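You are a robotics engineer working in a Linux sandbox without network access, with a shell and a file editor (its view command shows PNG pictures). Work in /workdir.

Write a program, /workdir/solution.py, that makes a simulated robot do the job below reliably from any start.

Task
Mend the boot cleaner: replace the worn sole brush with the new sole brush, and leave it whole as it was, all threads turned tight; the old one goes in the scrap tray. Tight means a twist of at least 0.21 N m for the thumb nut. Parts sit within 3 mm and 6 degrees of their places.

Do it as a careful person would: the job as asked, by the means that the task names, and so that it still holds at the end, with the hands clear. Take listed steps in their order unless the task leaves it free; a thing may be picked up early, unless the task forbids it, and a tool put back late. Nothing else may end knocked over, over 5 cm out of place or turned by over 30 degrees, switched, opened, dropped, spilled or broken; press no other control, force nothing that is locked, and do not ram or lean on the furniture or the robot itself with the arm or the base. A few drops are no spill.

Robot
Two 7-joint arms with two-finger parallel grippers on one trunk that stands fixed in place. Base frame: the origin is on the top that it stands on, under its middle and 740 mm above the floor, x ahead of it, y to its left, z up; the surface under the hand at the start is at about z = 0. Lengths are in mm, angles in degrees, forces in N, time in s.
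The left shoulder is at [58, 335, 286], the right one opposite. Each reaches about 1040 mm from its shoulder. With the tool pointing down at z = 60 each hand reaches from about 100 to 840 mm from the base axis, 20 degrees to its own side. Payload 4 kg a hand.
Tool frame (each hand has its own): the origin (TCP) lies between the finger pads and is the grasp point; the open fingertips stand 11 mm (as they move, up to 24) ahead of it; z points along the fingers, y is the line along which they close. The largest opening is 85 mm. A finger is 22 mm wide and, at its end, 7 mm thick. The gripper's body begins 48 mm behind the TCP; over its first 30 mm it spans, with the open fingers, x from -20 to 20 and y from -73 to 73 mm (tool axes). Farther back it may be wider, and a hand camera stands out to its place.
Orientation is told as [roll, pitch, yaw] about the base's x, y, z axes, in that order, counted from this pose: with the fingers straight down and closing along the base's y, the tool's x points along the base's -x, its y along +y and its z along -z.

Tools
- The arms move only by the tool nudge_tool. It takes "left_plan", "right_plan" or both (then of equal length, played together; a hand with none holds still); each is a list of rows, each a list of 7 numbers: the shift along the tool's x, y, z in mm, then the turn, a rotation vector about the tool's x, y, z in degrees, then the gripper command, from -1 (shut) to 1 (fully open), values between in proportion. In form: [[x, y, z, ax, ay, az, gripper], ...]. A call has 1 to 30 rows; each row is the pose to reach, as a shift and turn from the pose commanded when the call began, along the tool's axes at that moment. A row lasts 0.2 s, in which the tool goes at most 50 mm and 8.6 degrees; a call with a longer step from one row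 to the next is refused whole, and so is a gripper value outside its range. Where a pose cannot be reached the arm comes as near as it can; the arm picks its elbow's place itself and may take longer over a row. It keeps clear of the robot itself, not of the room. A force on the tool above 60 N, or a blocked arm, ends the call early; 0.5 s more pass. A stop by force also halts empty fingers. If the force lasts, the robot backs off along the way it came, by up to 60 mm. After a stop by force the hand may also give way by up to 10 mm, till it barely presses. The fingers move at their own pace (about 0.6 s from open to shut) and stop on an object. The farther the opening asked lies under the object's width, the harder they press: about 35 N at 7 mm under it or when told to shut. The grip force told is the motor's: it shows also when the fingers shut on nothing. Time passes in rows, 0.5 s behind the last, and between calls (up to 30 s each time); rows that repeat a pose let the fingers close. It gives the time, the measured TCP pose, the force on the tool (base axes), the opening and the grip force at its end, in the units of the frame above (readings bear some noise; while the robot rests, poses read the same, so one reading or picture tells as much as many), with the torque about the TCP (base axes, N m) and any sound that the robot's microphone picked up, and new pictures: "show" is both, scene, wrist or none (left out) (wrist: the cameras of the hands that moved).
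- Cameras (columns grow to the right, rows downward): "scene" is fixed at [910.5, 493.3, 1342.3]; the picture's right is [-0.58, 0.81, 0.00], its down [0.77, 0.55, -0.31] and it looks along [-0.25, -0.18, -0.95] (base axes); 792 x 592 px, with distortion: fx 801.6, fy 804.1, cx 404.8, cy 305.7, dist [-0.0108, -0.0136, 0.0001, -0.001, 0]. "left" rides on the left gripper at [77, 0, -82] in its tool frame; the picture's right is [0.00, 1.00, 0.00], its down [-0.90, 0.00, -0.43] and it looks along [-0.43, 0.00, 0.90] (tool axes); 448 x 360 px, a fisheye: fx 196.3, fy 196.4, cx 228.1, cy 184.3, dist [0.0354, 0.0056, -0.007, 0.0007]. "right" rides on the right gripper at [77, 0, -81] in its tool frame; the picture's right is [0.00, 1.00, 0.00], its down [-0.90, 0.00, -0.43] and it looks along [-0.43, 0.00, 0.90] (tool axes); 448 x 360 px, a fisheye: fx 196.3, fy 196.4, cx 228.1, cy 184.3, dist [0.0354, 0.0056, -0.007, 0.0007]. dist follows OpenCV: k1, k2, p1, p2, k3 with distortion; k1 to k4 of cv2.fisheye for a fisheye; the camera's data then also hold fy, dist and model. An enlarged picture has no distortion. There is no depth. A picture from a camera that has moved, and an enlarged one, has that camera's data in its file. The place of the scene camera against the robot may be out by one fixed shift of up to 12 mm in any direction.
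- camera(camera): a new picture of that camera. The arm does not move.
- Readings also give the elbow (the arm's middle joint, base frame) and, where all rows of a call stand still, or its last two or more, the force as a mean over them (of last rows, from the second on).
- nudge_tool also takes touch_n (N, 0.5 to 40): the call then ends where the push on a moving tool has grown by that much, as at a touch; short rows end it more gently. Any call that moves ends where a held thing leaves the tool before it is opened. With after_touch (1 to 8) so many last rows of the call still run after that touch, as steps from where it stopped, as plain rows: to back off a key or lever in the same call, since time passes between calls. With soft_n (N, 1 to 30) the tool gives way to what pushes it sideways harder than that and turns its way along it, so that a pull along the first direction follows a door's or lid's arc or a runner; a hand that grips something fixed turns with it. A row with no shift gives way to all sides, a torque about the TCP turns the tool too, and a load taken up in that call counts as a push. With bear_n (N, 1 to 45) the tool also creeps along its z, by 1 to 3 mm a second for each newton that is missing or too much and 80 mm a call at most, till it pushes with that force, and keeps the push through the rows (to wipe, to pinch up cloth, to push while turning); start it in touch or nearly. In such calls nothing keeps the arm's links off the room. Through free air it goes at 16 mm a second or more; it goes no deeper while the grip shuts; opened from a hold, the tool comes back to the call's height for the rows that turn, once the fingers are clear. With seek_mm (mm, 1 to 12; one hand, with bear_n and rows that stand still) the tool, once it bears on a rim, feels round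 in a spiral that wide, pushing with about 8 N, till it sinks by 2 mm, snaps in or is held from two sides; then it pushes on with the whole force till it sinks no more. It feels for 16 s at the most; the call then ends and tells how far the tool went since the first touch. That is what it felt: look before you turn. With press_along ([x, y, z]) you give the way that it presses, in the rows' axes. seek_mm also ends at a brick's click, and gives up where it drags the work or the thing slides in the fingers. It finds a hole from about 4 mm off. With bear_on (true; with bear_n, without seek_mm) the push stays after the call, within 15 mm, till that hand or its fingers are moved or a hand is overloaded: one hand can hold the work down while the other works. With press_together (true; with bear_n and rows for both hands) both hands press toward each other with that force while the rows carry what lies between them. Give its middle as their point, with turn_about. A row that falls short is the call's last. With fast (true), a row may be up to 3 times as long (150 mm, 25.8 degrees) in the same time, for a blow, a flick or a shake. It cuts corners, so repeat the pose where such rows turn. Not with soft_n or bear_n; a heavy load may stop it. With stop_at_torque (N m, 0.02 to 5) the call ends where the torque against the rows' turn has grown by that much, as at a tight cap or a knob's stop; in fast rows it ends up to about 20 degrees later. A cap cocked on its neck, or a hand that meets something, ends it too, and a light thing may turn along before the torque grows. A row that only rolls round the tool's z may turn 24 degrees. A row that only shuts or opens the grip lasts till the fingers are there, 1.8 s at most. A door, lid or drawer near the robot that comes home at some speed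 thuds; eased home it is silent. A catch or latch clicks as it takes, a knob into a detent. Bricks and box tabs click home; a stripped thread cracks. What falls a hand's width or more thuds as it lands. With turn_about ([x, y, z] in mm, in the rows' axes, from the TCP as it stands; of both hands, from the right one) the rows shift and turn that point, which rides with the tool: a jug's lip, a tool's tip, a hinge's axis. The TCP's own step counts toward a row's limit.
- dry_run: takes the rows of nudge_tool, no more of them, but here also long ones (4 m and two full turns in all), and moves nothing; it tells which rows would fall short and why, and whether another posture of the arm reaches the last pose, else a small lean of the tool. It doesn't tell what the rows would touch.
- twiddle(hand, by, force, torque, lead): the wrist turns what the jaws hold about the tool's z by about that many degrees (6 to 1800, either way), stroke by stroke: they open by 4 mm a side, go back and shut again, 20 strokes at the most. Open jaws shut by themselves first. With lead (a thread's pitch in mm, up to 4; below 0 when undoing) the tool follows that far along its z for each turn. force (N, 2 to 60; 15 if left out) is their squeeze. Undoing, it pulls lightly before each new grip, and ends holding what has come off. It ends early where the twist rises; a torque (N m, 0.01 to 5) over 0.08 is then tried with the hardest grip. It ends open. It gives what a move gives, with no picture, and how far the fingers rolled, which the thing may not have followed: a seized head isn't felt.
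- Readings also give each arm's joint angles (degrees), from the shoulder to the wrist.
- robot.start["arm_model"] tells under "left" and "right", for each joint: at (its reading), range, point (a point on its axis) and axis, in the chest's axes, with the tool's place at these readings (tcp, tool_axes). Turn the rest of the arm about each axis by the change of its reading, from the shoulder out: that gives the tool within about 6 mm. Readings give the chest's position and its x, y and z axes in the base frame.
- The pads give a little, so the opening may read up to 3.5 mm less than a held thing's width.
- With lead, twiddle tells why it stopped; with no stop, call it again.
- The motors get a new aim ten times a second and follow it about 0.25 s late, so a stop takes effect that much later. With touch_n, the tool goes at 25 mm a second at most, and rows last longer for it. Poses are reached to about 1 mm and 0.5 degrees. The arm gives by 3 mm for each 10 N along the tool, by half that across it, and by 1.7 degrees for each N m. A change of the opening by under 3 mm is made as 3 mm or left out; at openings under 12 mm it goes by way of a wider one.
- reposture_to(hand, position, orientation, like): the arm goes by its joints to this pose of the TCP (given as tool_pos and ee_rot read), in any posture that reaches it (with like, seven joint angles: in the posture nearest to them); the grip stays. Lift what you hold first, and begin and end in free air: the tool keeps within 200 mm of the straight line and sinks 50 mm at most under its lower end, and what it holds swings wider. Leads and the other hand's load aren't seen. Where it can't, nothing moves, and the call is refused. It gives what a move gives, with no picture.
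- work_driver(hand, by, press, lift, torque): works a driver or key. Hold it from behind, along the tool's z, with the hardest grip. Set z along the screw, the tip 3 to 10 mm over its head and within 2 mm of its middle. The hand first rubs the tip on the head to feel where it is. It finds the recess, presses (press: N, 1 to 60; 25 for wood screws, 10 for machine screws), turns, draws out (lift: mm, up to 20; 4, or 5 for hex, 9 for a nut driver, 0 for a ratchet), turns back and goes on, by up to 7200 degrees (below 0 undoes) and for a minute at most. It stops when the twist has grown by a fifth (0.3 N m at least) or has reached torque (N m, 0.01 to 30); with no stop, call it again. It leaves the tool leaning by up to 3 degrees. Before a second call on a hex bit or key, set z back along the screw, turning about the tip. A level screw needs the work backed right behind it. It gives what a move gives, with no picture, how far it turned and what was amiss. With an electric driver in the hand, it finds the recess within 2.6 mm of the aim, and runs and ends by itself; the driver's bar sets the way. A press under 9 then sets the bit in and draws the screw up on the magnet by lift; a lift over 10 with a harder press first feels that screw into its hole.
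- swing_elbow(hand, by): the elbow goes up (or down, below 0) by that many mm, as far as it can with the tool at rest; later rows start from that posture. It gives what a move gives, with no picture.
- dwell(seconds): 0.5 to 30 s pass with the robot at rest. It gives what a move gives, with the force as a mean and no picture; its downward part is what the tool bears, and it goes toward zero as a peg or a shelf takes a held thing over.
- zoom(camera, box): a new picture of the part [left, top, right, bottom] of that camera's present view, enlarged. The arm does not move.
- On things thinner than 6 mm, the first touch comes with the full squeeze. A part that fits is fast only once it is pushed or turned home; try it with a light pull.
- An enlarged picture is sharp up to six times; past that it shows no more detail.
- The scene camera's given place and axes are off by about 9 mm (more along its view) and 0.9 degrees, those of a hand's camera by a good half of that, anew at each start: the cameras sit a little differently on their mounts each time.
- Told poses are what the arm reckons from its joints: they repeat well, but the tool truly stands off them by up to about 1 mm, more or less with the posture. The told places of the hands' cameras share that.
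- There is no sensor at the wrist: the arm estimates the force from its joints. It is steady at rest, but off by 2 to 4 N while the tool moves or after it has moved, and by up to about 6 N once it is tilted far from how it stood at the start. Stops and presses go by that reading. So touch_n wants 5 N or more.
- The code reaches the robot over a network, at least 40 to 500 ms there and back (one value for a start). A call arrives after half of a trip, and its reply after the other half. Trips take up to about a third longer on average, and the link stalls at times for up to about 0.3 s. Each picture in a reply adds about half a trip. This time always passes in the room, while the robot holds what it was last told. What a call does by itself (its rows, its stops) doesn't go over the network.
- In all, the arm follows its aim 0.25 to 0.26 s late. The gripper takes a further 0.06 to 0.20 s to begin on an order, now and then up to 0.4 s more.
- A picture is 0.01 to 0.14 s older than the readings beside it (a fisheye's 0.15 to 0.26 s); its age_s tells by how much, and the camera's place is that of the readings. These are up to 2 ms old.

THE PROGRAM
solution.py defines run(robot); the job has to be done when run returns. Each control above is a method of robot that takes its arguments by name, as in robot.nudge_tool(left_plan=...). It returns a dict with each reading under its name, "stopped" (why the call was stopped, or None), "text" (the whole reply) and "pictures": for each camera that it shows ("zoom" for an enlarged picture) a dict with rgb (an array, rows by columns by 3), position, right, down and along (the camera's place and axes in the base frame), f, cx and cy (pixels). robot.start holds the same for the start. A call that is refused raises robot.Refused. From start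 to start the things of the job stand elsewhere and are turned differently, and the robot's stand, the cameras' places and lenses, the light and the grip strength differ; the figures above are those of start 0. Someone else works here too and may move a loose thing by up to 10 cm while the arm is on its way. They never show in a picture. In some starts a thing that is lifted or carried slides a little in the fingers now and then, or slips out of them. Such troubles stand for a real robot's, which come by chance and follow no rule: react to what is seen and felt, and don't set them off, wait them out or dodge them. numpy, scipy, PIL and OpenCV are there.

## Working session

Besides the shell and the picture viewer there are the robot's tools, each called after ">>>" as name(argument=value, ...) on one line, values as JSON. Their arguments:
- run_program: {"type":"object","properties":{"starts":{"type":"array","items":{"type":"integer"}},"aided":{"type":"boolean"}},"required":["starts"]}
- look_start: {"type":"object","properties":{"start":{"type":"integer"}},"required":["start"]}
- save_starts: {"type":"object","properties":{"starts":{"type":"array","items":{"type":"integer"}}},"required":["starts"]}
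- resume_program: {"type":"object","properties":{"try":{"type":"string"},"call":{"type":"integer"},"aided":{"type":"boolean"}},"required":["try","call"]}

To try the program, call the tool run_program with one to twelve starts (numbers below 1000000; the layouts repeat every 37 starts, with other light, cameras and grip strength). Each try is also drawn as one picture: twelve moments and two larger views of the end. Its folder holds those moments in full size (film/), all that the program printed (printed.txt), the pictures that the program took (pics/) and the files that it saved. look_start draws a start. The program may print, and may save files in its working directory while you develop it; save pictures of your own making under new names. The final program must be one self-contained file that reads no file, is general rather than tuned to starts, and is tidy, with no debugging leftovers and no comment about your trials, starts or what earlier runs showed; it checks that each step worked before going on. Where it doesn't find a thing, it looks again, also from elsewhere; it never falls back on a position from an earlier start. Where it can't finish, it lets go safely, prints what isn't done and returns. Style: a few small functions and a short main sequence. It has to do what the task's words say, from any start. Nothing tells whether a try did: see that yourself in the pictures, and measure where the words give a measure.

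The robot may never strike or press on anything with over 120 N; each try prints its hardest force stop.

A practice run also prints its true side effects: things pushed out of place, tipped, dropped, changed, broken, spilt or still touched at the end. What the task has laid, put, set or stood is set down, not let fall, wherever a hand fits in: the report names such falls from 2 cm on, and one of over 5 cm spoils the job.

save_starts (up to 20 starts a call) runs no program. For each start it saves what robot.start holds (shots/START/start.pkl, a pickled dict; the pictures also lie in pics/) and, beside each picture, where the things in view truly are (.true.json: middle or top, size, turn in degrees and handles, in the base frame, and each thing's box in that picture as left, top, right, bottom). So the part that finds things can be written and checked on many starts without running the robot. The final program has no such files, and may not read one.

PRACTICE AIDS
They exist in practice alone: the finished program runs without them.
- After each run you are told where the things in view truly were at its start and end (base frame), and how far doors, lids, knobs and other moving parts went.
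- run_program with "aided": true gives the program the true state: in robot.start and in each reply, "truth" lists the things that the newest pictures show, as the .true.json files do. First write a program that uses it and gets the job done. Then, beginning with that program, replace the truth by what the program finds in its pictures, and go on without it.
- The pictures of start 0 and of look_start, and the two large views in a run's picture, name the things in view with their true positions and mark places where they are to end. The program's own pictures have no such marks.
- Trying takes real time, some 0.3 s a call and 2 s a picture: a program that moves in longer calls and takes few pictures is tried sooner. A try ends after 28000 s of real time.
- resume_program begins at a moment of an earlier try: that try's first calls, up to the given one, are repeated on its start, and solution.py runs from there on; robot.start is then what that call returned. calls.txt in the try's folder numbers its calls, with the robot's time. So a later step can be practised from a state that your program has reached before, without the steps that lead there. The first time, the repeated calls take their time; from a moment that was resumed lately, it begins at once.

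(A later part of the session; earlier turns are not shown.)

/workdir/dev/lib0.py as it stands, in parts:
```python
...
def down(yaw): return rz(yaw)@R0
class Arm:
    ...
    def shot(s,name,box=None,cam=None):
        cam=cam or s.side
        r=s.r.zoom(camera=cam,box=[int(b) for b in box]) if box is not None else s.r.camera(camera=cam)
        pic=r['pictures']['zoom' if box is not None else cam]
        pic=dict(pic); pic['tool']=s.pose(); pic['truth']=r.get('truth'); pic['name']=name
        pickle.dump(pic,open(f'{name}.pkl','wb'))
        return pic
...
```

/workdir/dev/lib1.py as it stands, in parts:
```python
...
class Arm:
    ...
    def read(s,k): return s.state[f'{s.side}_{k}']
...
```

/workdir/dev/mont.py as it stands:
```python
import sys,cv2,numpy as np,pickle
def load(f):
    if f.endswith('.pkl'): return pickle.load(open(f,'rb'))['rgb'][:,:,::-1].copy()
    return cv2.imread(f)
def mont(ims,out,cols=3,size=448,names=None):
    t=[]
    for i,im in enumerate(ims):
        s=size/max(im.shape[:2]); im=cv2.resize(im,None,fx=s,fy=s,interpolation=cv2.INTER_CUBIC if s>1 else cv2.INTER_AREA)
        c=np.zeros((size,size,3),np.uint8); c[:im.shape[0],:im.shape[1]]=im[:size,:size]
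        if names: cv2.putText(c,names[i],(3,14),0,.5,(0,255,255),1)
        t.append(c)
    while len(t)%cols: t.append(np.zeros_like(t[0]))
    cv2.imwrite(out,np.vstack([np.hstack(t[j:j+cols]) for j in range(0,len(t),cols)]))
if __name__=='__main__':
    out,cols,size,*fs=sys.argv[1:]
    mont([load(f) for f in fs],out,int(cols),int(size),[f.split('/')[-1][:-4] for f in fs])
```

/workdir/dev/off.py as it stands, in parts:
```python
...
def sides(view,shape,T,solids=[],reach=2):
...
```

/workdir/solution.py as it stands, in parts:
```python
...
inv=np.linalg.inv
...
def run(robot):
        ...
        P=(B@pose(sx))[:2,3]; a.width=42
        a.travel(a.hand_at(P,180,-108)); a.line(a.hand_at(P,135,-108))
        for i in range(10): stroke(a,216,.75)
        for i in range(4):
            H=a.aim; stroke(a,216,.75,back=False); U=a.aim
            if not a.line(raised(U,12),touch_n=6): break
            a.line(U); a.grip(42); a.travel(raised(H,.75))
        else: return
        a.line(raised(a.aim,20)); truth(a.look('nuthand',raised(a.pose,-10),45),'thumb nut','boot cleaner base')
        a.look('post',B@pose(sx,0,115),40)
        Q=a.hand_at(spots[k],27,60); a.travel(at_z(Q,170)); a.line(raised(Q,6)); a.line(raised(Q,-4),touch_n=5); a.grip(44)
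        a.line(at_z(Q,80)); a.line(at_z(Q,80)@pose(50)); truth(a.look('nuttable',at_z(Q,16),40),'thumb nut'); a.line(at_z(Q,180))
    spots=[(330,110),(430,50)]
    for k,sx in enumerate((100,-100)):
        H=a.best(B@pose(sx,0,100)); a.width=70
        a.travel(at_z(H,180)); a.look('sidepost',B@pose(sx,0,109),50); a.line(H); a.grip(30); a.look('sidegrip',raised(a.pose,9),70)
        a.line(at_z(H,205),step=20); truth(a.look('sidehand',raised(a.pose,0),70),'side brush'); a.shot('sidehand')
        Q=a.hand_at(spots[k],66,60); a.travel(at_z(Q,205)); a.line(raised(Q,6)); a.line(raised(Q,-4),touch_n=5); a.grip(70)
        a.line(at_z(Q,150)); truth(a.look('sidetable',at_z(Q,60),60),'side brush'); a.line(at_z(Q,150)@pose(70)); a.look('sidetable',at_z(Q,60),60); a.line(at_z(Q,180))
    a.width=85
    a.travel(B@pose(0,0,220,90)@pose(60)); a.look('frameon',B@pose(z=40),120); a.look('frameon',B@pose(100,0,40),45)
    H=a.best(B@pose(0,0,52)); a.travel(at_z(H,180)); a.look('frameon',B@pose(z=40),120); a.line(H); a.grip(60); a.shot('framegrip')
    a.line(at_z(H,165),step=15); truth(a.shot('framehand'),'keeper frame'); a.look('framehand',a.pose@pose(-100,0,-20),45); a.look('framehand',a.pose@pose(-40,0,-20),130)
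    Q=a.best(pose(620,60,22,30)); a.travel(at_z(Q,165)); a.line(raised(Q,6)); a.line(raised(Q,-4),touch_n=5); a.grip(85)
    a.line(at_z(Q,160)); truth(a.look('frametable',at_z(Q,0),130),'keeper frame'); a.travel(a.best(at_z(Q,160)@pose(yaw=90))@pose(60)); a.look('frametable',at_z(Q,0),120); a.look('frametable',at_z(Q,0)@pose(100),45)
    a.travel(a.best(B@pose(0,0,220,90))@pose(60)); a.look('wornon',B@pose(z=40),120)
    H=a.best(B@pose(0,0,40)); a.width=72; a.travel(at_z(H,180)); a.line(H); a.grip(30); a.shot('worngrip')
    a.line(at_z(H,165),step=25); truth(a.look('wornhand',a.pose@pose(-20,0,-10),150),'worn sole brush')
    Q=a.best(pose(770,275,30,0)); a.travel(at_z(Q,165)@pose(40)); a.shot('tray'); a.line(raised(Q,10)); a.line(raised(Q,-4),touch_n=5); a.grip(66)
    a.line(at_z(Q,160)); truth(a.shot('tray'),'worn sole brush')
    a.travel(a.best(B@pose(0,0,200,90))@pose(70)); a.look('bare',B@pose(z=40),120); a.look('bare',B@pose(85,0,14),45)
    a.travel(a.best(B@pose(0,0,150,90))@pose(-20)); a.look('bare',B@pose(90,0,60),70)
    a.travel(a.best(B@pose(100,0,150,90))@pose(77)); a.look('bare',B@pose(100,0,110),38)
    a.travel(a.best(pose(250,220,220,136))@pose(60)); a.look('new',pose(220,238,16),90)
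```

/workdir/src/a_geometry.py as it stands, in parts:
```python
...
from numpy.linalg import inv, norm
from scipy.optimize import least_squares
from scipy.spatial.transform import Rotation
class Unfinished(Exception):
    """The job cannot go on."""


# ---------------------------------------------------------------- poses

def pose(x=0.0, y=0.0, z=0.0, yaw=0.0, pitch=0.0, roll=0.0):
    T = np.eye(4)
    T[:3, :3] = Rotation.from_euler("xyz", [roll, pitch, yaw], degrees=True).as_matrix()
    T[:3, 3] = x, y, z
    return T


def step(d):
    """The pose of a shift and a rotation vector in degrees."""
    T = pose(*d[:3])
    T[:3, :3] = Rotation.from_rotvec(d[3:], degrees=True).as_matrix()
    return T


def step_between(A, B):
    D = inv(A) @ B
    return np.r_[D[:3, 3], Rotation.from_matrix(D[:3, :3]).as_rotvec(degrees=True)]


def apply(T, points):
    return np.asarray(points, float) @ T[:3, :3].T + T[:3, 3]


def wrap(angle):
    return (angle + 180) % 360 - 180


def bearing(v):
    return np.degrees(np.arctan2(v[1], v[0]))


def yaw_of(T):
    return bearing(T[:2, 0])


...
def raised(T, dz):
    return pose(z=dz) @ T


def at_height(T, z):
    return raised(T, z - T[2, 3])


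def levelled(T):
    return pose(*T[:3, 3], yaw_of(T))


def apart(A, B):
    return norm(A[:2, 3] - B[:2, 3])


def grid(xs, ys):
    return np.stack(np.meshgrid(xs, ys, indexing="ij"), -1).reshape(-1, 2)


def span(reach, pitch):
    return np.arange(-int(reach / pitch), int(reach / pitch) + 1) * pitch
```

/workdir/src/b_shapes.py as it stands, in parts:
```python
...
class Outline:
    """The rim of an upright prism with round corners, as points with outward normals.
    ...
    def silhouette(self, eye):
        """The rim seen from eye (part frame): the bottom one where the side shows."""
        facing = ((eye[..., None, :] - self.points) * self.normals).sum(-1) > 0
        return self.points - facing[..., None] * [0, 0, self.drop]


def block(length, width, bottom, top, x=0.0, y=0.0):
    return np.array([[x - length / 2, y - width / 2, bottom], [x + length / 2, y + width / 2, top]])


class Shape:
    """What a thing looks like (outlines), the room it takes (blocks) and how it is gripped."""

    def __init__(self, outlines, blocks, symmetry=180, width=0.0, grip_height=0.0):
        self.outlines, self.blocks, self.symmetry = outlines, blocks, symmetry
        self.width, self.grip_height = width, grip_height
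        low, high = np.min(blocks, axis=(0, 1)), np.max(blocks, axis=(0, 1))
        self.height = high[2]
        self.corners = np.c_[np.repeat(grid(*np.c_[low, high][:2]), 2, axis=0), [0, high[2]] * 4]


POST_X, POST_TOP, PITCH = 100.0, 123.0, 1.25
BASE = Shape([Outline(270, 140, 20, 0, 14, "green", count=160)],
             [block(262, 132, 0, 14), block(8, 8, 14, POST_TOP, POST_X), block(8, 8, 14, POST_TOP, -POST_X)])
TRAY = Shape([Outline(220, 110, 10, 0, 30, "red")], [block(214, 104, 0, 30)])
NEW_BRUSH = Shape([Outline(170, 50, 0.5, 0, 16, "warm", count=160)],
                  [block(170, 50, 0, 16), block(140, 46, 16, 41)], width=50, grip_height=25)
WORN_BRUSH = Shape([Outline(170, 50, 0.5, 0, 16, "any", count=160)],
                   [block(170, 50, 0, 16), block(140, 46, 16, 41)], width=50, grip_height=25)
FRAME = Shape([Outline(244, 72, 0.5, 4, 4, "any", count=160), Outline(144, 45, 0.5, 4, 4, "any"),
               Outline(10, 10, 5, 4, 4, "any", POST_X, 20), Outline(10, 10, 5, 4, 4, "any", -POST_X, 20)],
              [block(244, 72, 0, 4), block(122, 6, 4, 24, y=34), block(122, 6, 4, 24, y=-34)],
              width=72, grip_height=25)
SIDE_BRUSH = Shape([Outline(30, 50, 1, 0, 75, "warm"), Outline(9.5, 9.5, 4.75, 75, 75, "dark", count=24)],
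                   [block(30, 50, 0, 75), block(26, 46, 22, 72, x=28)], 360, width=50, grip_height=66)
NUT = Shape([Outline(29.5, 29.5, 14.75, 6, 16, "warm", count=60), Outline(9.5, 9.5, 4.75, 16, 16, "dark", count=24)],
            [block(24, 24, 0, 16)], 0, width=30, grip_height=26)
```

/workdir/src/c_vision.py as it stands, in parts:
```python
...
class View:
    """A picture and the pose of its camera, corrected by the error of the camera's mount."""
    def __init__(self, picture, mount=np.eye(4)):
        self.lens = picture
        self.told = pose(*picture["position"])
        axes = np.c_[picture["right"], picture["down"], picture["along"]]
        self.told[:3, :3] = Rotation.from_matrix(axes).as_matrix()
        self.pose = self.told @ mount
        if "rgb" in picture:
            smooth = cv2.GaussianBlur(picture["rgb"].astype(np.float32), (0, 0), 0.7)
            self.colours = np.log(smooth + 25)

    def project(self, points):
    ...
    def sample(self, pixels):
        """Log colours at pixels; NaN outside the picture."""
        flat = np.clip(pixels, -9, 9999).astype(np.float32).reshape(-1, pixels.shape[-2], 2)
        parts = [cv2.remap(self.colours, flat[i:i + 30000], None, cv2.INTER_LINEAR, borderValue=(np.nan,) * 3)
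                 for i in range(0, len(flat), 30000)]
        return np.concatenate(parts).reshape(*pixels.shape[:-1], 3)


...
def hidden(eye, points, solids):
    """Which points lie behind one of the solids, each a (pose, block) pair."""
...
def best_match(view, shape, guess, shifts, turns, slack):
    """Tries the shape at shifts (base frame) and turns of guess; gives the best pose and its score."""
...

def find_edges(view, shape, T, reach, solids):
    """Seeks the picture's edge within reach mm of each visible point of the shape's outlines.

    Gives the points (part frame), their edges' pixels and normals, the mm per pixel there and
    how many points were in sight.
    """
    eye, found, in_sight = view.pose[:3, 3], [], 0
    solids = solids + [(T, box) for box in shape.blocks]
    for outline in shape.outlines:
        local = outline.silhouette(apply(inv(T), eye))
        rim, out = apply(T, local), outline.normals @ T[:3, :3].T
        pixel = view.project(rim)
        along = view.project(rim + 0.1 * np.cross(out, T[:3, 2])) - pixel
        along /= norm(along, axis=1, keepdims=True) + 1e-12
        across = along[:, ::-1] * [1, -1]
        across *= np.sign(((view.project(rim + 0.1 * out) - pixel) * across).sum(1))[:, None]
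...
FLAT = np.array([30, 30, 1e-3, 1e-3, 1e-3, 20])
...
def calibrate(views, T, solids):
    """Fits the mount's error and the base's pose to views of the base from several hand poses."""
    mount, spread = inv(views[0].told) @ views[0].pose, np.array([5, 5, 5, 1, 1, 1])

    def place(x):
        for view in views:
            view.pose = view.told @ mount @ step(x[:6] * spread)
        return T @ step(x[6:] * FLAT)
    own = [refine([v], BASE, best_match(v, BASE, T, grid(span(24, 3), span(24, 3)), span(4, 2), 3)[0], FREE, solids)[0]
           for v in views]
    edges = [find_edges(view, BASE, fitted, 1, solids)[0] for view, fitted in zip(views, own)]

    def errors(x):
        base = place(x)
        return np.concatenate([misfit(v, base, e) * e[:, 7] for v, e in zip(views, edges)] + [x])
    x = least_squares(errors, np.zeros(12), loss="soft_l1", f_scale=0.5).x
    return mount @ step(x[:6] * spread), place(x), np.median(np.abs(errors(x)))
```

View /tmp/m.png

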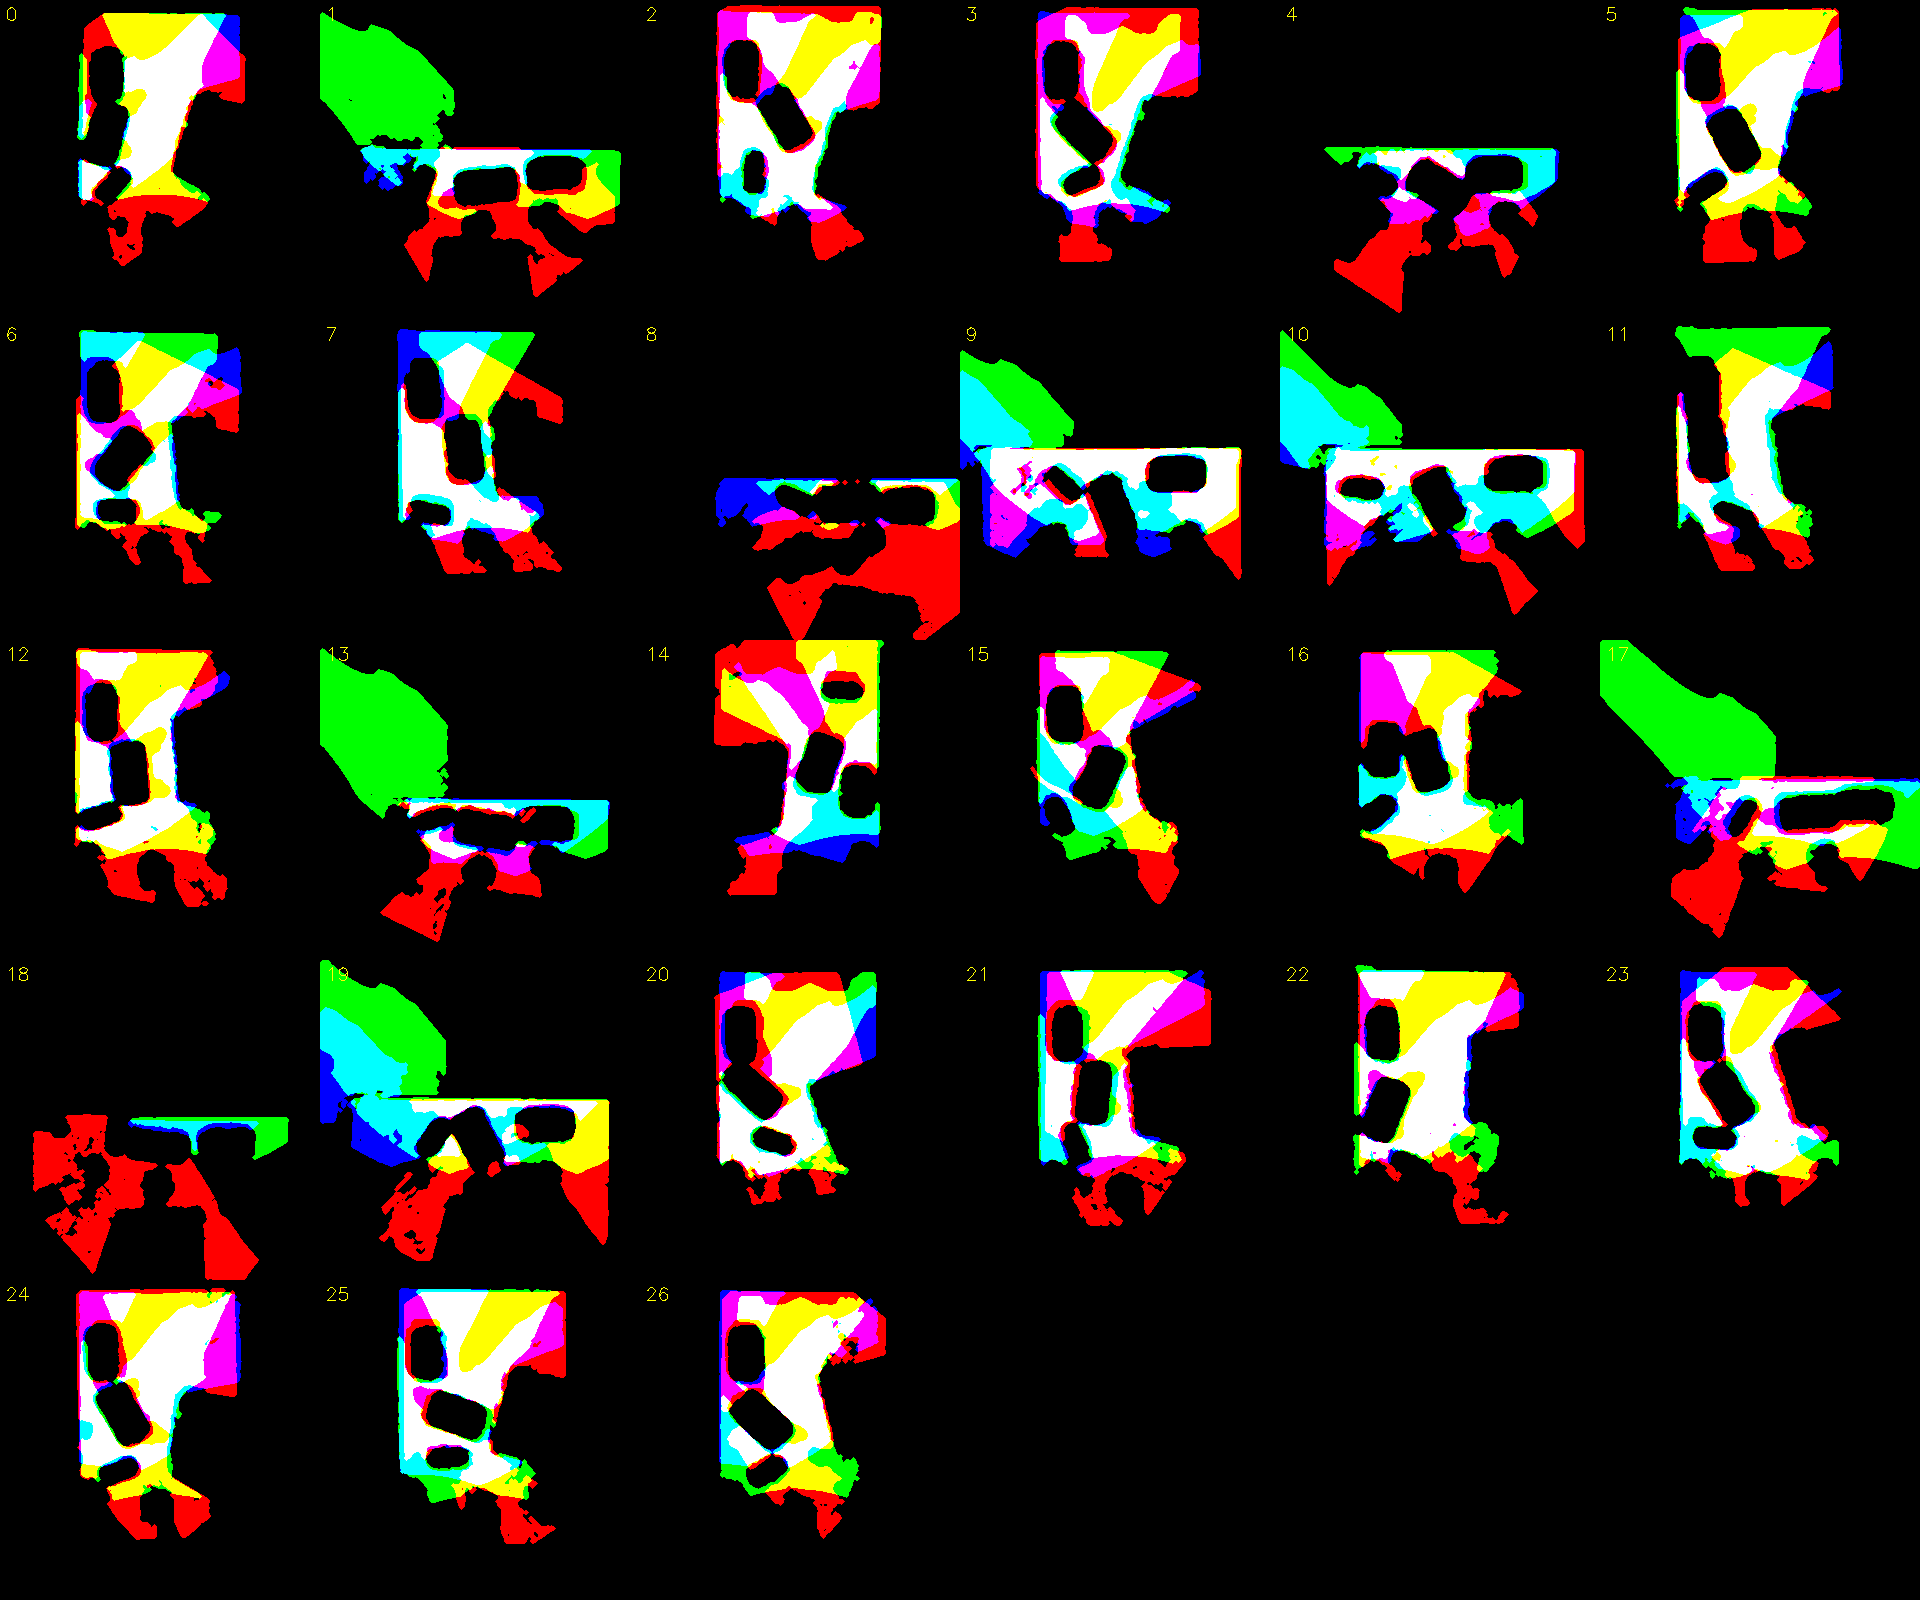

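```bash
cd /workdir; cat > /tmp/t3.py <<'E'
exec(open('/workdir/dev/off.py').read())
import json
def truth(s):
    o={}
    for f in glob.glob(f'/workdir/shots/{s}/pics/*.true.json'):
        for x in json.load(open(f))['things']: o.setdefault(x['name'],x)
    return o
def search(view, shape, guess, reach):
    pitch = min(14, shape.size / 10)
    turns = np.arange(0, shape.symmetry or 1, 12)
    T, _ = best_match(view, shape, guess, grid(span(reach[0], pitch), span(reach[1], pitch)), turns, 0.7 * pitch)
    return best_match(view, shape, T, grid(*[span(1.5*pitch, pitch / 4)] * 2), span(10, 2.5), pitch / 4)
for sh in (BASE,TRAY,NEW_BRUSH): sh.size=np.ptp(sh.corners[:,0])
for s in range(int(sys.argv[1]),27,2):
    d=pickle.load(open(f'/workdir/shots/{s}/start.pkl','rb')); t=truth(s); t0=time.time(); out=f'{s:2d}'
    for name,sh in(('boot cleaner base',BASE),('scrap',TRAY),('new sole brush',NEW_BRUSH)):
        c=t[name].get('centre',t[name].get('top')); out+=' |'
        for k in('left','right','scene'):
            v=View(d['pictures'][k]); T,sc=search(v,sh,pose(530),(450,650))
            out+=f" {sc:.2f}/{norm(T[:2,3]-c[:2]):<4.0f}"
    print(out,f'{time.time()-t0:.0f}s',flush=True)
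E
(python3 /tmp/t3.py 0 > /tmp/o0 & python3 /tmp/t3.py 1 > /tmp/o1; wait); sort -n /tmp/o0 /tmp/o1
```

```text
 0 | 0.33/3    0.30/1    0.49/17   | 0.31/115  0.41/11   0.96/23   | 0.77/6    0.88/2    0.90/14   8s
 1 | 0.41/6    0.45/9    0.58/14   | 0.51/13   0.97/9    0.67/18   | 0.82/1    0.55/11   0.93/11   8s
 2 | 0.31/4    0.37/4    0.48/20   | 0.85/3    0.22/6    0.98/23   | 0.85/0    0.80/6    0.61/21   8s
 3 | 0.35/0    0.34/6    0.45/18   | 0.82/5    0.30/21   0.99/20   | 0.87/5    0.88/4    0.90/20   7s
 4 | 0.40/5    0.28/6    0.60/8    | 0.85/8    0.81/10   0.69/0    | 0.86/2    0.78/11   0.44/627  7s
 5 | 0.36/16   0.40/4    0.47/6    | 0.61/15   0.29/10   0.99/7    | 0.69/13   0.88/3    0.88/9    7s
 6 | 0.40/13   0.30/313  0.46/13   | 0.65/13   0.49/5    0.75/12   | 0.89/13   0.91/8    0.73/17   7s
 7 | 0.35/5    0.44/3    0.34/24   | 0.89/6    0.27/77   0.77/18   | 0.89/2    0.91/6    0.66/32   7s
 8 | 0.42/6    0.48/7    0.46/20   | 0.53/4    0.97/4    0.99/24   | 0.88/6    0.64/10   0.52/105  7s
 9 | 0.38/6    0.39/8    0.40/18   | 0.81/4    0.98/2    0.96/15   | 0.83/9    0.85/14   0.90/20   7s
10 | 0.38/5    0.36/6    0.48/19   | 0.82/8    0.83/9    0.98/23   | 0.85/2    0.80/11   0.90/16   7s
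11 | 0.34/2    0.41/6    0.32/46   | 0.41/19   0.47/13   0.59/25   | 0.79/3    0.89/4    0.72/43   7s
12 | 0.34/9    0.44/11   0.56/17   | 0.43/38   0.33/13   0.99/16   | 0.86/2    0.90/16   0.93/20   8s
13 | 0.32/54   0.44/5    0.53/22   | 0.79/7    0.95/7    0.18/486  | 0.84/6    0.83/12   0.67/17   8s
14 | 0.33/5    0.30/6    0.52/27   | 0.73/9    0.93/5    0.83/28   | 0.51/494  0.61/2    0.89/28   8s
15 | 0.36/14   0.39/7    0.47/10   | 0.77/16   0.26/7    0.96/10   | 0.74/9    0.79/5    0.90/14   8s
16 | 0.35/2    0.42/9    0.64/16   | 0.90/4    0.79/5    0.54/17   | 0.91/4    0.87/8    0.89/19   8s
17 | 0.48/15   0.40/16   0.57/22   | 0.69/20   0.97/16   0.37/29   | 0.89/11   0.73/19   0.93/21   8s
18 | 0.43/11   0.25/56   0.43/19   | 0.45/21   0.87/11   0.53/12   | 0.88/10   0.67/10   0.92/19   7s
19 | 0.42/10   0.38/6    0.43/4    | 0.68/10   0.97/2    0.78/6    | 0.89/12   0.82/6    0.91/2    7s
20 | 0.32/4    0.45/7    0.56/15   | 0.55/7    0.25/9    0.98/21   | 0.83/2    0.88/7    0.95/11   7s
21 | 0.26/17   0.41/2    0.54/35   | 0.56/9    0.41/6    0.97/37   | 0.82/10   0.83/1    0.90/29   7s
22 | 0.44/9    0.26/13   0.41/4    | 0.59/9    0.48/18   0.97/7    | 0.61/656  0.77/13   0.89/3    7s
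23 | 0.38/7    0.30/3    0.54/21   | 0.85/6    0.29/35   0.99/18   | 0.88/5    0.78/3    0.43/208  8s
24 | 0.32/7    0.35/10   0.44/14   | 0.70/6    0.30/14   0.97/13   | 0.38/245  0.82/11   0.87/16   8s
25 | 0.47/8    0.36/11   0.41/25   | 0.93/6    0.33/67   0.96/27   | 0.89/5    0.86/10   0.57/26   8s
26 | 0.43/3    0.41/4    0.55/16   | 0.79/6    0.32/21   0.98/15   | 0.36/209  0.89/4    0.77/19   7s
```

```bash
cd /workdir; python3 - <<'E'
import re
s=open('src/a_geometry.py').read()
s=s.replace("from scipy.optimize import","from scipy import ndimage\nfrom scipy.optimize import")
s=s.replace('''    """The job cannot go on."""
''','''    """The job cannot go on."""


class Setback(Unfinished):
    """A step failed in a way that another attempt may mend."""
''')
s=s.replace('''def span(reach, pitch):
    return np.arange(-int(reach / pitch), int(reach / pitch) + 1) * pitch
''','''def span(reach, pitch):
    return np.arange(-int(reach / pitch), int(reach / pitch) + 1) * pitch


def square(reach, pitch):
    return grid(span(reach, pitch), span(reach, pitch))
''')
open('src/a_geometry.py','w').write(s)

s=open('src/b_shapes.py').read()
i=s.index('def block(')
s=s[:i]+'''def block(length, width, bottom, top, x=0.0, y=0.0):
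    return np.array([[x - length / 2, y - width / 2, bottom], [x + length / 2, y + width / 2, top]])


def underside(blocks, pitch=15):
    """Points spread over the blocks' bottom faces."""
    faces = [grid(*(np.linspace(a, b, 2 + int((b - a) / pitch)) for a, b in box.T[:2])) for box in blocks]
    return np.concatenate([np.c_[face, np.full(len(face), box[0, 2])] for face, box in zip(faces, blocks)])


def hand_blocks(opening):
    """The room that a hand takes: fingers, links, body, camera and wrist."""
    tip = np.interp(opening, [30, 50, 72, 85], [24, 21, 16, 11])
    jaws = [part for side in (1, -1) for part in (
        block(22, 10, -tip, 40, y=side * (opening / 2 + 5)),
        block(38, 28, 30 - tip, 80, y=side * (opening / 2 + 14)))]
    return jaws + [block(70, 80, 60, 150), block(130, 110, 150, 300)]


CAMERA = block(40, 50, 68, 110, x=-77)


class Shape:
    """What a thing looks like (outlines), the room it takes (blocks) and how it is gripped."""

    def __init__(self, outlines, blocks, symmetry=180, width=0.0, grip_height=0.0, grip_shifts=(0,)):
        self.outlines, self.blocks, self.width = outlines, blocks, width
        self.turns = [pose(yaw=yaw) for yaw in range(0, 360, symmetry)]
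        self.symmetry, self.round = symmetry, symmetry < 90
        self.grips = [pose(yaw=yaw) @ pose(x, 0, grip_height)
                      for x in grip_shifts for yaw in range(0, 360, min(symmetry, 180))]
        low, high = np.min(blocks, axis=(0, 1)), np.max(blocks, axis=(0, 1))
        self.length, self.height = high[0] - low[0], high[2]
        self.corners = np.c_[np.repeat(grid(*np.c_[low, high][:2]), 2, axis=0), [0, high[2]] * 4]


POST_X, POST_TOP, THREAD_START, PITCH = 100.0, 123.0, 117.0, 1.25
BASE = Shape([Outline(270, 140, 20, 0, 14, "green", count=160)],
             [block(262, 132, 0, 14), block(8, 8, 14, POST_TOP, POST_X), block(8, 8, 14, POST_TOP, -POST_X)])
TRAY = Shape([Outline(220, 110, 10, 0, 30, "red")], [block(214, 104, 0, 30)])
NEW_BRUSH, WORN_BRUSH = (
    Shape([Outline(170, 50, 0.5, 0, 16, cue, count=160)], [block(170, 50, 0, 16), block(140, 46, 16, 41)],
          width=50, grip_height=25, grip_shifts=(15, 35)) for cue in ("warm", "any"))
FRAME = Shape([Outline(244, 72, 0.5, 4, 4, "any", count=160), Outline(144, 45, 0.5, 4, 4, "any"),
               Outline(10, 10, 5, 4, 4, "any", POST_X, 20), Outline(10, 10, 5, 4, 4, "any", -POST_X, 20)],
              [block(244, 72, 0, 4), block(122, 6, 4, 24, y=34), block(122, 6, 4, 24, y=-34)],
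              width=72, grip_height=25, grip_shifts=(0, 25))
SIDE_BRUSH = Shape([Outline(30, 50, 1, 0, 75, "warm"), Outline(9.5, 9.5, 4.75, 75, 75, "dark", count=24)],
                   [block(30, 50, 0, 75), block(26, 46, 22, 72, x=28)], 360, width=50, grip_height=66)
NUT = Shape([Outline(29.5, 29.5, 14.75, 6, 16, "warm", count=60), Outline(9.5, 9.5, 4.75, 16, 16, "dark", count=24)],
            [block(24, 24, 0, 16)], 30, width=30, grip_height=27)


class Thing:
    """A thing on the table or, while it is seated, on the cleaner's base."""

    def __init__(self, name, shape, base=None, seat=None, seated=False):
        self.name, self.shape, self.base, self.seat, self.seated = name, shape, base, seat, seated
        self.loose_pose = self.spot = None

    @property
    def pose(self):
        return self.base.pose @ self.seat if self.seated else self.loose_pose

    @pose.setter
    def pose(self, T):
        self.loose_pose, self.seated = T, False

    @property
    def solids(self):
        return [] if self.pose is None else [(self.pose, box) for box in self.shape.blocks]
'''
open('src/b_shapes.py','w').write(s)

s=open('src/c_vision.py').read()
s=s.replace('''def find_edges(''','''def search(view, shape, guess, shifts):
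    """The best match of the shape, turned in any way, at shifts of guess that lie about a slack apart."""
    slack = slack_for(shape)
    turns = [0] if shape.round else np.arange(0, shape.symmetry, 12)
    T, _ = best_match(view, shape, guess, shifts, turns, 0.7 * slack)
    return best_match(view, shape, T, square(1.5 * slack, slack / 4), [0] if shape.round else span(10, 2.5), slack / 4)


def slack_for(shape):
    return np.clip(shape.length / 8, 5, 14)


def find_edges(''')
s=s.replace("grid(span(24, 3), span(24, 3))","square(24, 3)")
open('src/c_vision.py','w').write(s)
E
cat > src/d_table.py <<'E'

# ---------------------------------------------------------------- the table

CELL, TALL = 5.0, 290.0
CORNER, CELLS = np.array([-400.0, -850.0]), (320, 340)
FEET = {"left": np.array([60.0, 330.0]), "right": np.array([60.0, -330.0])}
TRUNK = [(pose(*foot), block(96, 96, 0, 340)) for foot in FEET.values()] + [
    (pose(), block(130, 96, 0, 110, x=-17)), (pose(), block(44, 44, 0, 900, x=-55))]


def cell_of(points):
    cells = np.clip(np.round((points[..., :2] - CORNER) / CELL).astype(int), 0, np.subtract(CELLS, 1))
    return cells[..., 0], cells[..., 1]


def relief(solids):
    """The height of the solids over each cell."""
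    heights = np.zeros(CELLS, np.float32)
    for T, box in sorted(solids, key=lambda solid: solid[0][2, 3] + solid[1][1, 2]):
        corners = apply(T, np.c_[grid(*box.T[:2]), np.full(4, box[1, 2])])
        cv2.fillConvexPoly(heights, cv2.convexHull(np.int32(cell_of(corners)[::-1]).T.copy()), corners[:, 2].max())
    return heights


def between_edges(steps, occupied):
    """Which lines of cells lie between the table's edges: the first long straight steps outside all that stands on it."""
    lines, used, edges = np.arange(len(steps)), np.flatnonzero(occupied), np.flatnonzero(steps > 300 / CELL)
    return (lines > edges[edges < used[0]].max(initial=0)) & (lines < edges[edges > used[-1]].min(initial=len(steps)))


class Table:
    """Where the top is bare and where something unknown, taken to be tall, stands on it."""

    def __init__(self):
        self.bare, self.tall = np.zeros(CELLS, bool), np.ones(CELLS, bool)

    def chart(self, views, solids):
        points = np.c_[CORNER + CELL * grid(*map(np.arange, CELLS)), np.zeros(np.prod(CELLS))]
        occupied = relief(solids) > 0
        nearby = ndimage.binary_dilation(occupied, iterations=12) & ~ndimage.binary_dilation(occupied, iterations=4)
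        bare, foreign, steps = np.zeros(CELLS), np.zeros(CELLS), [0, 0]
        for view in views:
            colours = view.sample(view.project(points).reshape(*CELLS, 2))
            colours[hidden(view.pose[:3, 3], points, solids + view.solids).reshape(CELLS)] = np.nan
            change = cv2.blur(np.nan_to_num(colours - np.nanmedian(colours[nearby], axis=0), nan=9), (3, 3))
            light = change.mean(2)
            seen, tint = light < 0.8, norm(change - light[..., None], axis=2)
            like = (tint < 0.04) & (np.abs(light) < 0.5)
            bare, foreign = bare + like, foreign + (seen & ~like)
            for axis in (0, 1):
                ahead, behind = np.roll(change, 2, axis), np.roll(change, -2, axis)
                jump = norm(ahead - behind, axis=2) + 3 * (ahead - behind).std(axis=2)
                edge = (jump > 0.15) & (jump < 3) & (np.roll(like, 3, axis) | np.roll(like, -3, axis))
                runs = ndimage.binary_opening(edge, np.ones((1, 20) if axis == 0 else (20, 1)))
                steps[axis] = np.maximum(steps[axis], runs.sum(1 - axis))
        core = ndimage.binary_erosion(occupied, iterations=3)
        top = np.outer(*(between_edges(steps[axis], core.any(1 - axis)) for axis in (0, 1)))
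        self.bare = top & ndimage.binary_opening(bare > foreign, iterations=3)
        self.tall = top & ndimage.binary_opening((bare <= foreign) & (foreign > 0), iterations=5)

    def heights(self, solids, margin=10):
        size = 1 + 2 * round(margin / CELL)
        return cv2.dilate(np.maximum(relief(solids), np.float32(TALL) * self.tall), np.ones((size, size), np.uint8))

    def room(self, solids):
        """How far each cell lies from the next one that is not bare."""
        return CELL * ndimage.distance_transform_edt(self.bare & (relief(solids) == 0))


def headroom(heights, points):
    return (points[..., 2] - heights[cell_of(points)]).min(-1)
E
cat > src/e_arm.py <<'E'

# ---------------------------------------------------------------- an arm

HAND_TO_TOOL = np.array([-1, 1, -1] * 2)
WRIST, SHOULDER, NEAREST, FARTHEST, MAX_ROLL = 309.5, 286.0, 250.0, 732.0, 140.0


class Arm:
    """Moves one hand, keeps the pose last commanded (aim) and takes that hand's pictures."""

    def __init__(self, robot, side):
        self.robot, self.side, self.foot = robot, side, FEET[side]
        self.reply, picture = robot.start, robot.start["pictures"][side]
        self.aim, self.opening = self.pose, 85.0
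        self.lens, self.camera = picture, inv(self.pose) @ View(picture).told
        self.mount, self.calibrated, self.parked = np.eye(4), False, False
        self.load = self.hold = None

    def read(self, name):
        return self.reply[f"{self.side}_{name}"]

    @property
    def pose(self):
        return pose(*self.read("tool_pos"), *self.read("ee_rot")[::-1])

    def polar(self, T):
        """Radius and azimuth about the foot, height, and the roll away from a camera that points outward."""
        out = T[:2, 3] - self.foot
        return np.array([norm(out), bearing(out), T[2, 3], wrap(yaw_of(T) - bearing(out) - 180)])

    def from_polar(self, radius, azimuth, z, roll):
        return pose(*self.foot, z, azimuth) @ pose(radius, yaw=180 + roll)

    def rolled(self, T, roll):
        return self.from_polar(*self.polar(T)[:3], roll)

    def stretch(self, xy, z):
        """From the shoulder to the wrist of an upright hand."""
        return np.hypot(norm(xy - self.foot, axis=-1), z + WRIST - SHOULDER)

    def reaches(self, T):
        return NEAREST < self.stretch(T[:2, 3], T[2, 3]) < FARTHEST and abs(self.polar(T)[3]) < MAX_ROLL

    def ceiling(self, T):
        """The greatest height that the hand reaches at this place."""
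        return SHOULDER - WRIST + np.sqrt(max(FARTHEST ** 2 - self.polar(T)[0] ** 2, 0))

    def within_reach(self, T):
        """The pose, moved toward or away from the foot as far as the arm needs."""
        radius, azimuth, z, roll = self.polar(T)
        limits = np.sqrt(np.maximum(np.square([NEAREST + 8, FARTHEST - 8]) - (z + WRIST - SHOULDER) ** 2, 200 ** 2))
        return self.from_polar(np.clip(radius, *limits), azimuth, z, np.clip(roll, -MAX_ROLL, MAX_ROLL))

    def play(self, rows, **options):
        """Runs rows of (step from the aim, opening); tells whether the call was stopped."""
        plan = [[*map(float, d * HAND_TO_TOOL), float(min(opening / 42.5 - 1, 1))] for d, opening in rows]
        self.reply = self.robot.nudge_tool(**{f"{self.side}_plan": plan}, **options)
        self.aim, self.opening = self.aim @ step(rows[-1][0]), rows[-1][1]
        stopped, miss = bool(self.reply["stopped"]), step_between(self.aim, self.pose)
        if stopped or norm(miss) > 8:
            self.aim = self.pose
        if self.load and abs(self.read("opening") - self.load.shape.width) > 6:
            part, self.load = self.load, None
            part.pose = self.pose @ self.hold
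            raise Setback(f"the {part.name} slipped from the fingers")
        if norm(miss) > 8 and not (stopped and options):
            raise Setback(f"the {self.side} arm did not get where it was sent")
        return stopped

    def follow(self, poses, pace=45.0, **options):
        """Goes through the poses at pace mm a row at most; tells whether it was stopped."""
        rows = [self.aim]
        for T in poses:
            last, d = rows[-1], step_between(rows[-1], T)
            count = int(max(norm(d[:3]) / pace, norm(d[3:]) / 8)) + 1
            rows += [last @ step(d * (i + 1) / count) for i in range(count)]
        return any(self.play([(step_between(self.aim, T), self.opening) for T in rows[i:i + 21]], **options)
                   for i in range(1, len(rows), 21))

    def feel(self, T, force=6.0, pace=45.0):
        """Goes straight to T unless it touches something first; tells whether it did."""
        return self.follow([T], pace, touch_n=force)

    def set_opening(self, opening):
        self.play([(np.zeros(6), opening)])

    def arc(self, goal):
        """Upright poses on the way round the foot to the goal; the wrist stays off its stop."""
        start, end = self.polar(self.aim), self.polar(goal)
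        wrist = -np.sign(self.foot[1]) * self.read("joint angles")[6]
        start[3] = wrist + wrap(start[3] - wrist)
        change = end - start
        length = norm([change[0], np.radians(change[1]) * max(start[0], end[0]), change[2]])
        count = int(max(length / 42, abs(change[1] + change[3]) / 7.5)) + 1
        return [self.from_polar(*(start + change * i / count)) for i in range(count + 1)]

    def raise_elbow(self):
        """Swings the elbow back over the line from shoulder to hand when it has drifted aside."""
        aside = apply(inv(pose(*self.foot, 0, self.polar(self.aim)[1])), self.read("elbow"))[1]
        if abs(aside) > 100:
            self.reply = self.robot.swing_elbow(hand=self.side, by=200)

    def park(self, parked):
        """Raises the hand out of the other arm's way, or brings it back down."""
        ready = self.from_polar(360, 0, 480, 0)
        if parked != self.parked:
            self.follow(self.arc(ready) + [self.from_polar(330, 0, 660, 0) @ pose(pitch=40)] if parked else [ready])
            self.parked = parked

    def view(self, points=None):
        """A picture from the hand's camera, enlarged round the points if there are any."""
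        if points is None:
            picture = self.robot.camera(camera=self.side)["pictures"][self.side]
        else:
            whole = View(self.lens)
            whole.pose = self.pose @ self.camera @ self.mount
            pixels = np.clip(whole.project(points), [70, 30], [378, 330])
            middle, half = (pixels.max(0) + pixels.min(0)) / 2, np.maximum(np.ptp(pixels, axis=0) / 2 + 14, 38)
            box = np.clip(np.r_[middle - half, middle + half], 0, [448, 360] * 2)
            picture = self.robot.zoom(camera=self.side, box=[int(edge) for edge in box])["pictures"]["zoom"]
        view = View(picture, self.mount)
        view.solids = [(self.pose, box) for box in hand_blocks(self.read("opening"))]
        return view
E
cat > src/f_job.py <<'E'

# ---------------------------------------------------------------- the job

GOOD_MATCH, ATTEMPTS = 0.45, 8
STROKE, STROKE_ROWS, TIGHT = 252.0, 18, 0.3
NUDGES = [(0, 0), (0, 0), (1.5, 0), (-1.5, 0), (0, 1.5), (0, -1.5), (3, 0), (-3, 0)]


class Job:
    """What is known of the table and the things on it, and the steps of the work."""

    def __init__(self, robot):
        self.robot, self.table = robot, Table()
        self.arms, self.arm = [Arm(robot, side) for side in FEET], None
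        self.base, self.tray = Thing("base", BASE), Thing("scrap tray", TRAY)
        self.new = Thing("new sole brush", NEW_BRUSH, self.base, pose(z=14))
        self.worn = Thing("worn sole brush", WORN_BRUSH, self.base, pose(z=14), True)
        self.frame = Thing("keeper frame", FRAME, self.base, pose(z=30), True)
        ends = [pose(POST_X, yaw=180), pose(-POST_X)]
        self.sides = [Thing("side brush", SIDE_BRUSH, self.base, raised(end, 34), True) for end in ends]
        self.nuts = [Thing("thumb nut", NUT, self.base, raised(end, 109), True) for end in ends]
        self.things = [self.base, self.tray, self.new, self.worn, self.frame, *self.sides, *self.nuts]

    def solids(self, *but):
        if self.arm and self.arm.load:
            self.arm.load.pose = self.arm.pose @ self.arm.hold
        return TRUNK + [solid for thing in self.things if thing not in but for solid in thing.solids]

    # ------------------------------------------------------------ moving about

    def use(self, arm):
        """Makes this the working arm and parks the other."""
        for other in self.arms:
            if other is not arm and not other.parked:
                self.arm = other
                other.follow([at_height(other.aim, max(other.aim[2, 3], min(TALL + 50, other.ceiling(other.aim))))])
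                other.park(True)
        self.arm = arm
        arm.park(False)

    def travel(self, goal):
        """Takes the hand to the goal, or as low over it as is safe, clear of all that is known."""
        arm = self.arm
        heights = self.table.heights(self.solids(arm.load))
        points = underside(hand_blocks(arm.opening) + [CAMERA])
        if arm.load:
            points = np.r_[points, apply(arm.hold, underside(arm.load.shape.blocks))]
        path = arm.arc(goal)
        safe = [T[2, 3] + 12 - headroom(heights, apply(T, points)) for T in path]
        path = [at_height(T, min(max(T[2, 3], *safe), arm.ceiling(T))) for T in path]
        end = at_height(path[-1], min(max(goal[2, 3], safe[-1]), path[-1][2, 3]))
        arm.follow(path[:1] + path + path[-1:] + [end])
        arm.raise_elbow()

    # ------------------------------------------------------------ looking

    def view(self, thing, hand=None):
        """An enlarged view of the thing, from the hand pose if one is given."""
        if hand is not None:
            self.travel(self.arm.within_reach(hand))
        return self.arm.view(apply(thing.pose, thing.shape.corners))

    def spot_in(self, views, thing):
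        """Seeks the thing all over the table; tells whether it showed."""
        places = grid(span(450, slack_for(thing.shape)), span(680, slack_for(thing.shape)))
        places = places[relief(self.solids(thing))[cell_of(places + [530, 0])] == 0]
        T, score = max((search(view, thing.shape, pose(530), places) for view in views), key=lambda match: match[1])
        thing.pose = T if score > (0.25 if thing is self.base else 0.55) else None
        return thing.pose is not None

    def find(self, views, thing):
        """Seeks the thing in the views, then from lookouts of both hands."""
        lookouts = [(arm, azimuth) for arm in self.arms for azimuth in (-40, 0, 40)]
        while not self.spot_in(views, thing):
            if not lookouts:
                raise Unfinished(f"the {thing.name} is not to be seen")
            arm, azimuth = lookouts.pop(0)
            self.use(arm)
            self.travel(arm.from_polar(480, np.sign(arm.foot[1]) * min(azimuth, 10), 420, -2 * azimuth))
            views = [arm.view(), View(self.robot.camera(camera="scene")["pictures"]["scene"])]

    def survey(self):
        """Finds the things, charts the table and reserves a spot for each part that will come off."""
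        views = [View(picture) for picture in self.robot.start["pictures"].values()]
        for thing in (self.worn, self.frame, *self.sides, *self.nuts):
            thing.seated = False
        self.find(views, self.base)
        for thing in (self.worn, self.frame, *self.sides, *self.nuts):
            thing.seated = True
        self.use(min(self.arms, key=lambda arm: abs(arm.polar(self.base.pose)[0] - 470)))
        arm, around = self.arm, []
        for roll in np.sign(arm.polar(arm.aim)[3] or 1) * np.array([115, 0, -115]):
            self.travel(arm.within_reach(arm.rolled(at_height(self.base.pose, 400), roll)))
            around.append(arm.view())
        self.base.pose = search(around[1], BASE, self.base.pose, square(60, 14))[0]
        for thing in (self.tray, self.new):
            self.find(around + views, thing)
        self.table.chart(around, self.solids())
        self.use(arm)
        self.calibrate()
        for view in around:
            view.pose = view.told @ arm.mount
        self.table.chart(around, self.solids())
        for part in (self.frame, *self.sides, *self.nuts):
            part.spot = self.free_spot(part, [self.plan(part)[:2]])

    def calibrate(self):
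        """Learns how the working hand's camera sits from views of the base."""
        arm, views = self.arm, []
        turn = np.sign(arm.polar(arm.aim)[3] or 1)
        for roll, x, y, z in ((115, 40, 0, 380), (115, 0, -50, 220), (0, 0, 50, 220), (-115, 70, 0, 220)):
            views.append(self.view(self.base, arm.rolled(at_height(self.base.pose, z), turn * roll) @ pose(x, y)))
        arm.mount, self.base.pose, error = calibrate(views, self.base.pose, self.solids(self.base))
        if error > 1:
            raise Unfinished("the views of the cleaner do not agree")
        arm.calibrated = True

    def fit(self, views, thing, freedom=FLAT):
        """Refines the thing's pose if it shows close to where it is expected; tells whether it does."""
        turns = [0] if thing.shape.round else span(4, 2)
        T, _ = best_match(views[0], thing.shape, thing.pose, square(8, 1.5), turns, 2)
        T, share = refine(views, thing.shape, T, freedom, self.solids(thing))
        if share > GOOD_MATCH:
            thing.pose = T
        return share > GOOD_MATCH

    def locate(self, thing, hand, shifts=(0,)):
        """Measures the thing from the hand pose, shifted sideways; seeks it farther off if it has moved."""
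        for reach, roll in ((0, 0), (130, 0), (130, 90), (220, -90), (300, 0)):
            if reach:
                before = thing.pose
                self.travel(self.arm.within_reach(self.arm.rolled(raised(before, 140 + reach), roll)))
                places = square(reach, slack_for(thing.shape))
                others = [other for other in self.things if other is thing or other.seated and thing is self.base]
                places = places[relief(self.solids(*others))[cell_of(places + before[:2, 3])] < before[2, 3] + 5]
                T = search(self.arm.view(), thing.shape, before, places)[0]
                thing.pose = min((T @ turn for turn in thing.shape.turns), key=lambda T: norm(step_between(before, T)[3:]))
                hand = pose(*(thing.pose - before)[:3, 3]) @ hand
            if self.fit([self.view(thing, hand @ pose(y=y)) for y in shifts], thing):
                return
            if reach:
                thing.pose = before
        raise Unfinished(f"the {thing.name} is not to be found")

    def measure_hold(self):
        """Measures how the load sits in the fingers."""
        arm, part = self.arm, self.arm.load
        others = self.solids(part)
        view = self.view(part)
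        T, _ = best_match(view, part.shape, part.pose, span(12, 1)[:, None] * arm.pose[:2, 0], [0], 1.5)
        T, share = refine([view], part.shape, T, FLAT, others)
        if share > GOOD_MATCH:
            arm.hold = inv(arm.pose) @ T

    # ------------------------------------------------------------ planning

    def cost(self, arm, part, hand, heights):
        """How awkward this pose of the hand is; infinite where the arm cannot take it."""
        lifted = at_height(hand, hand[2, 3] + 30)
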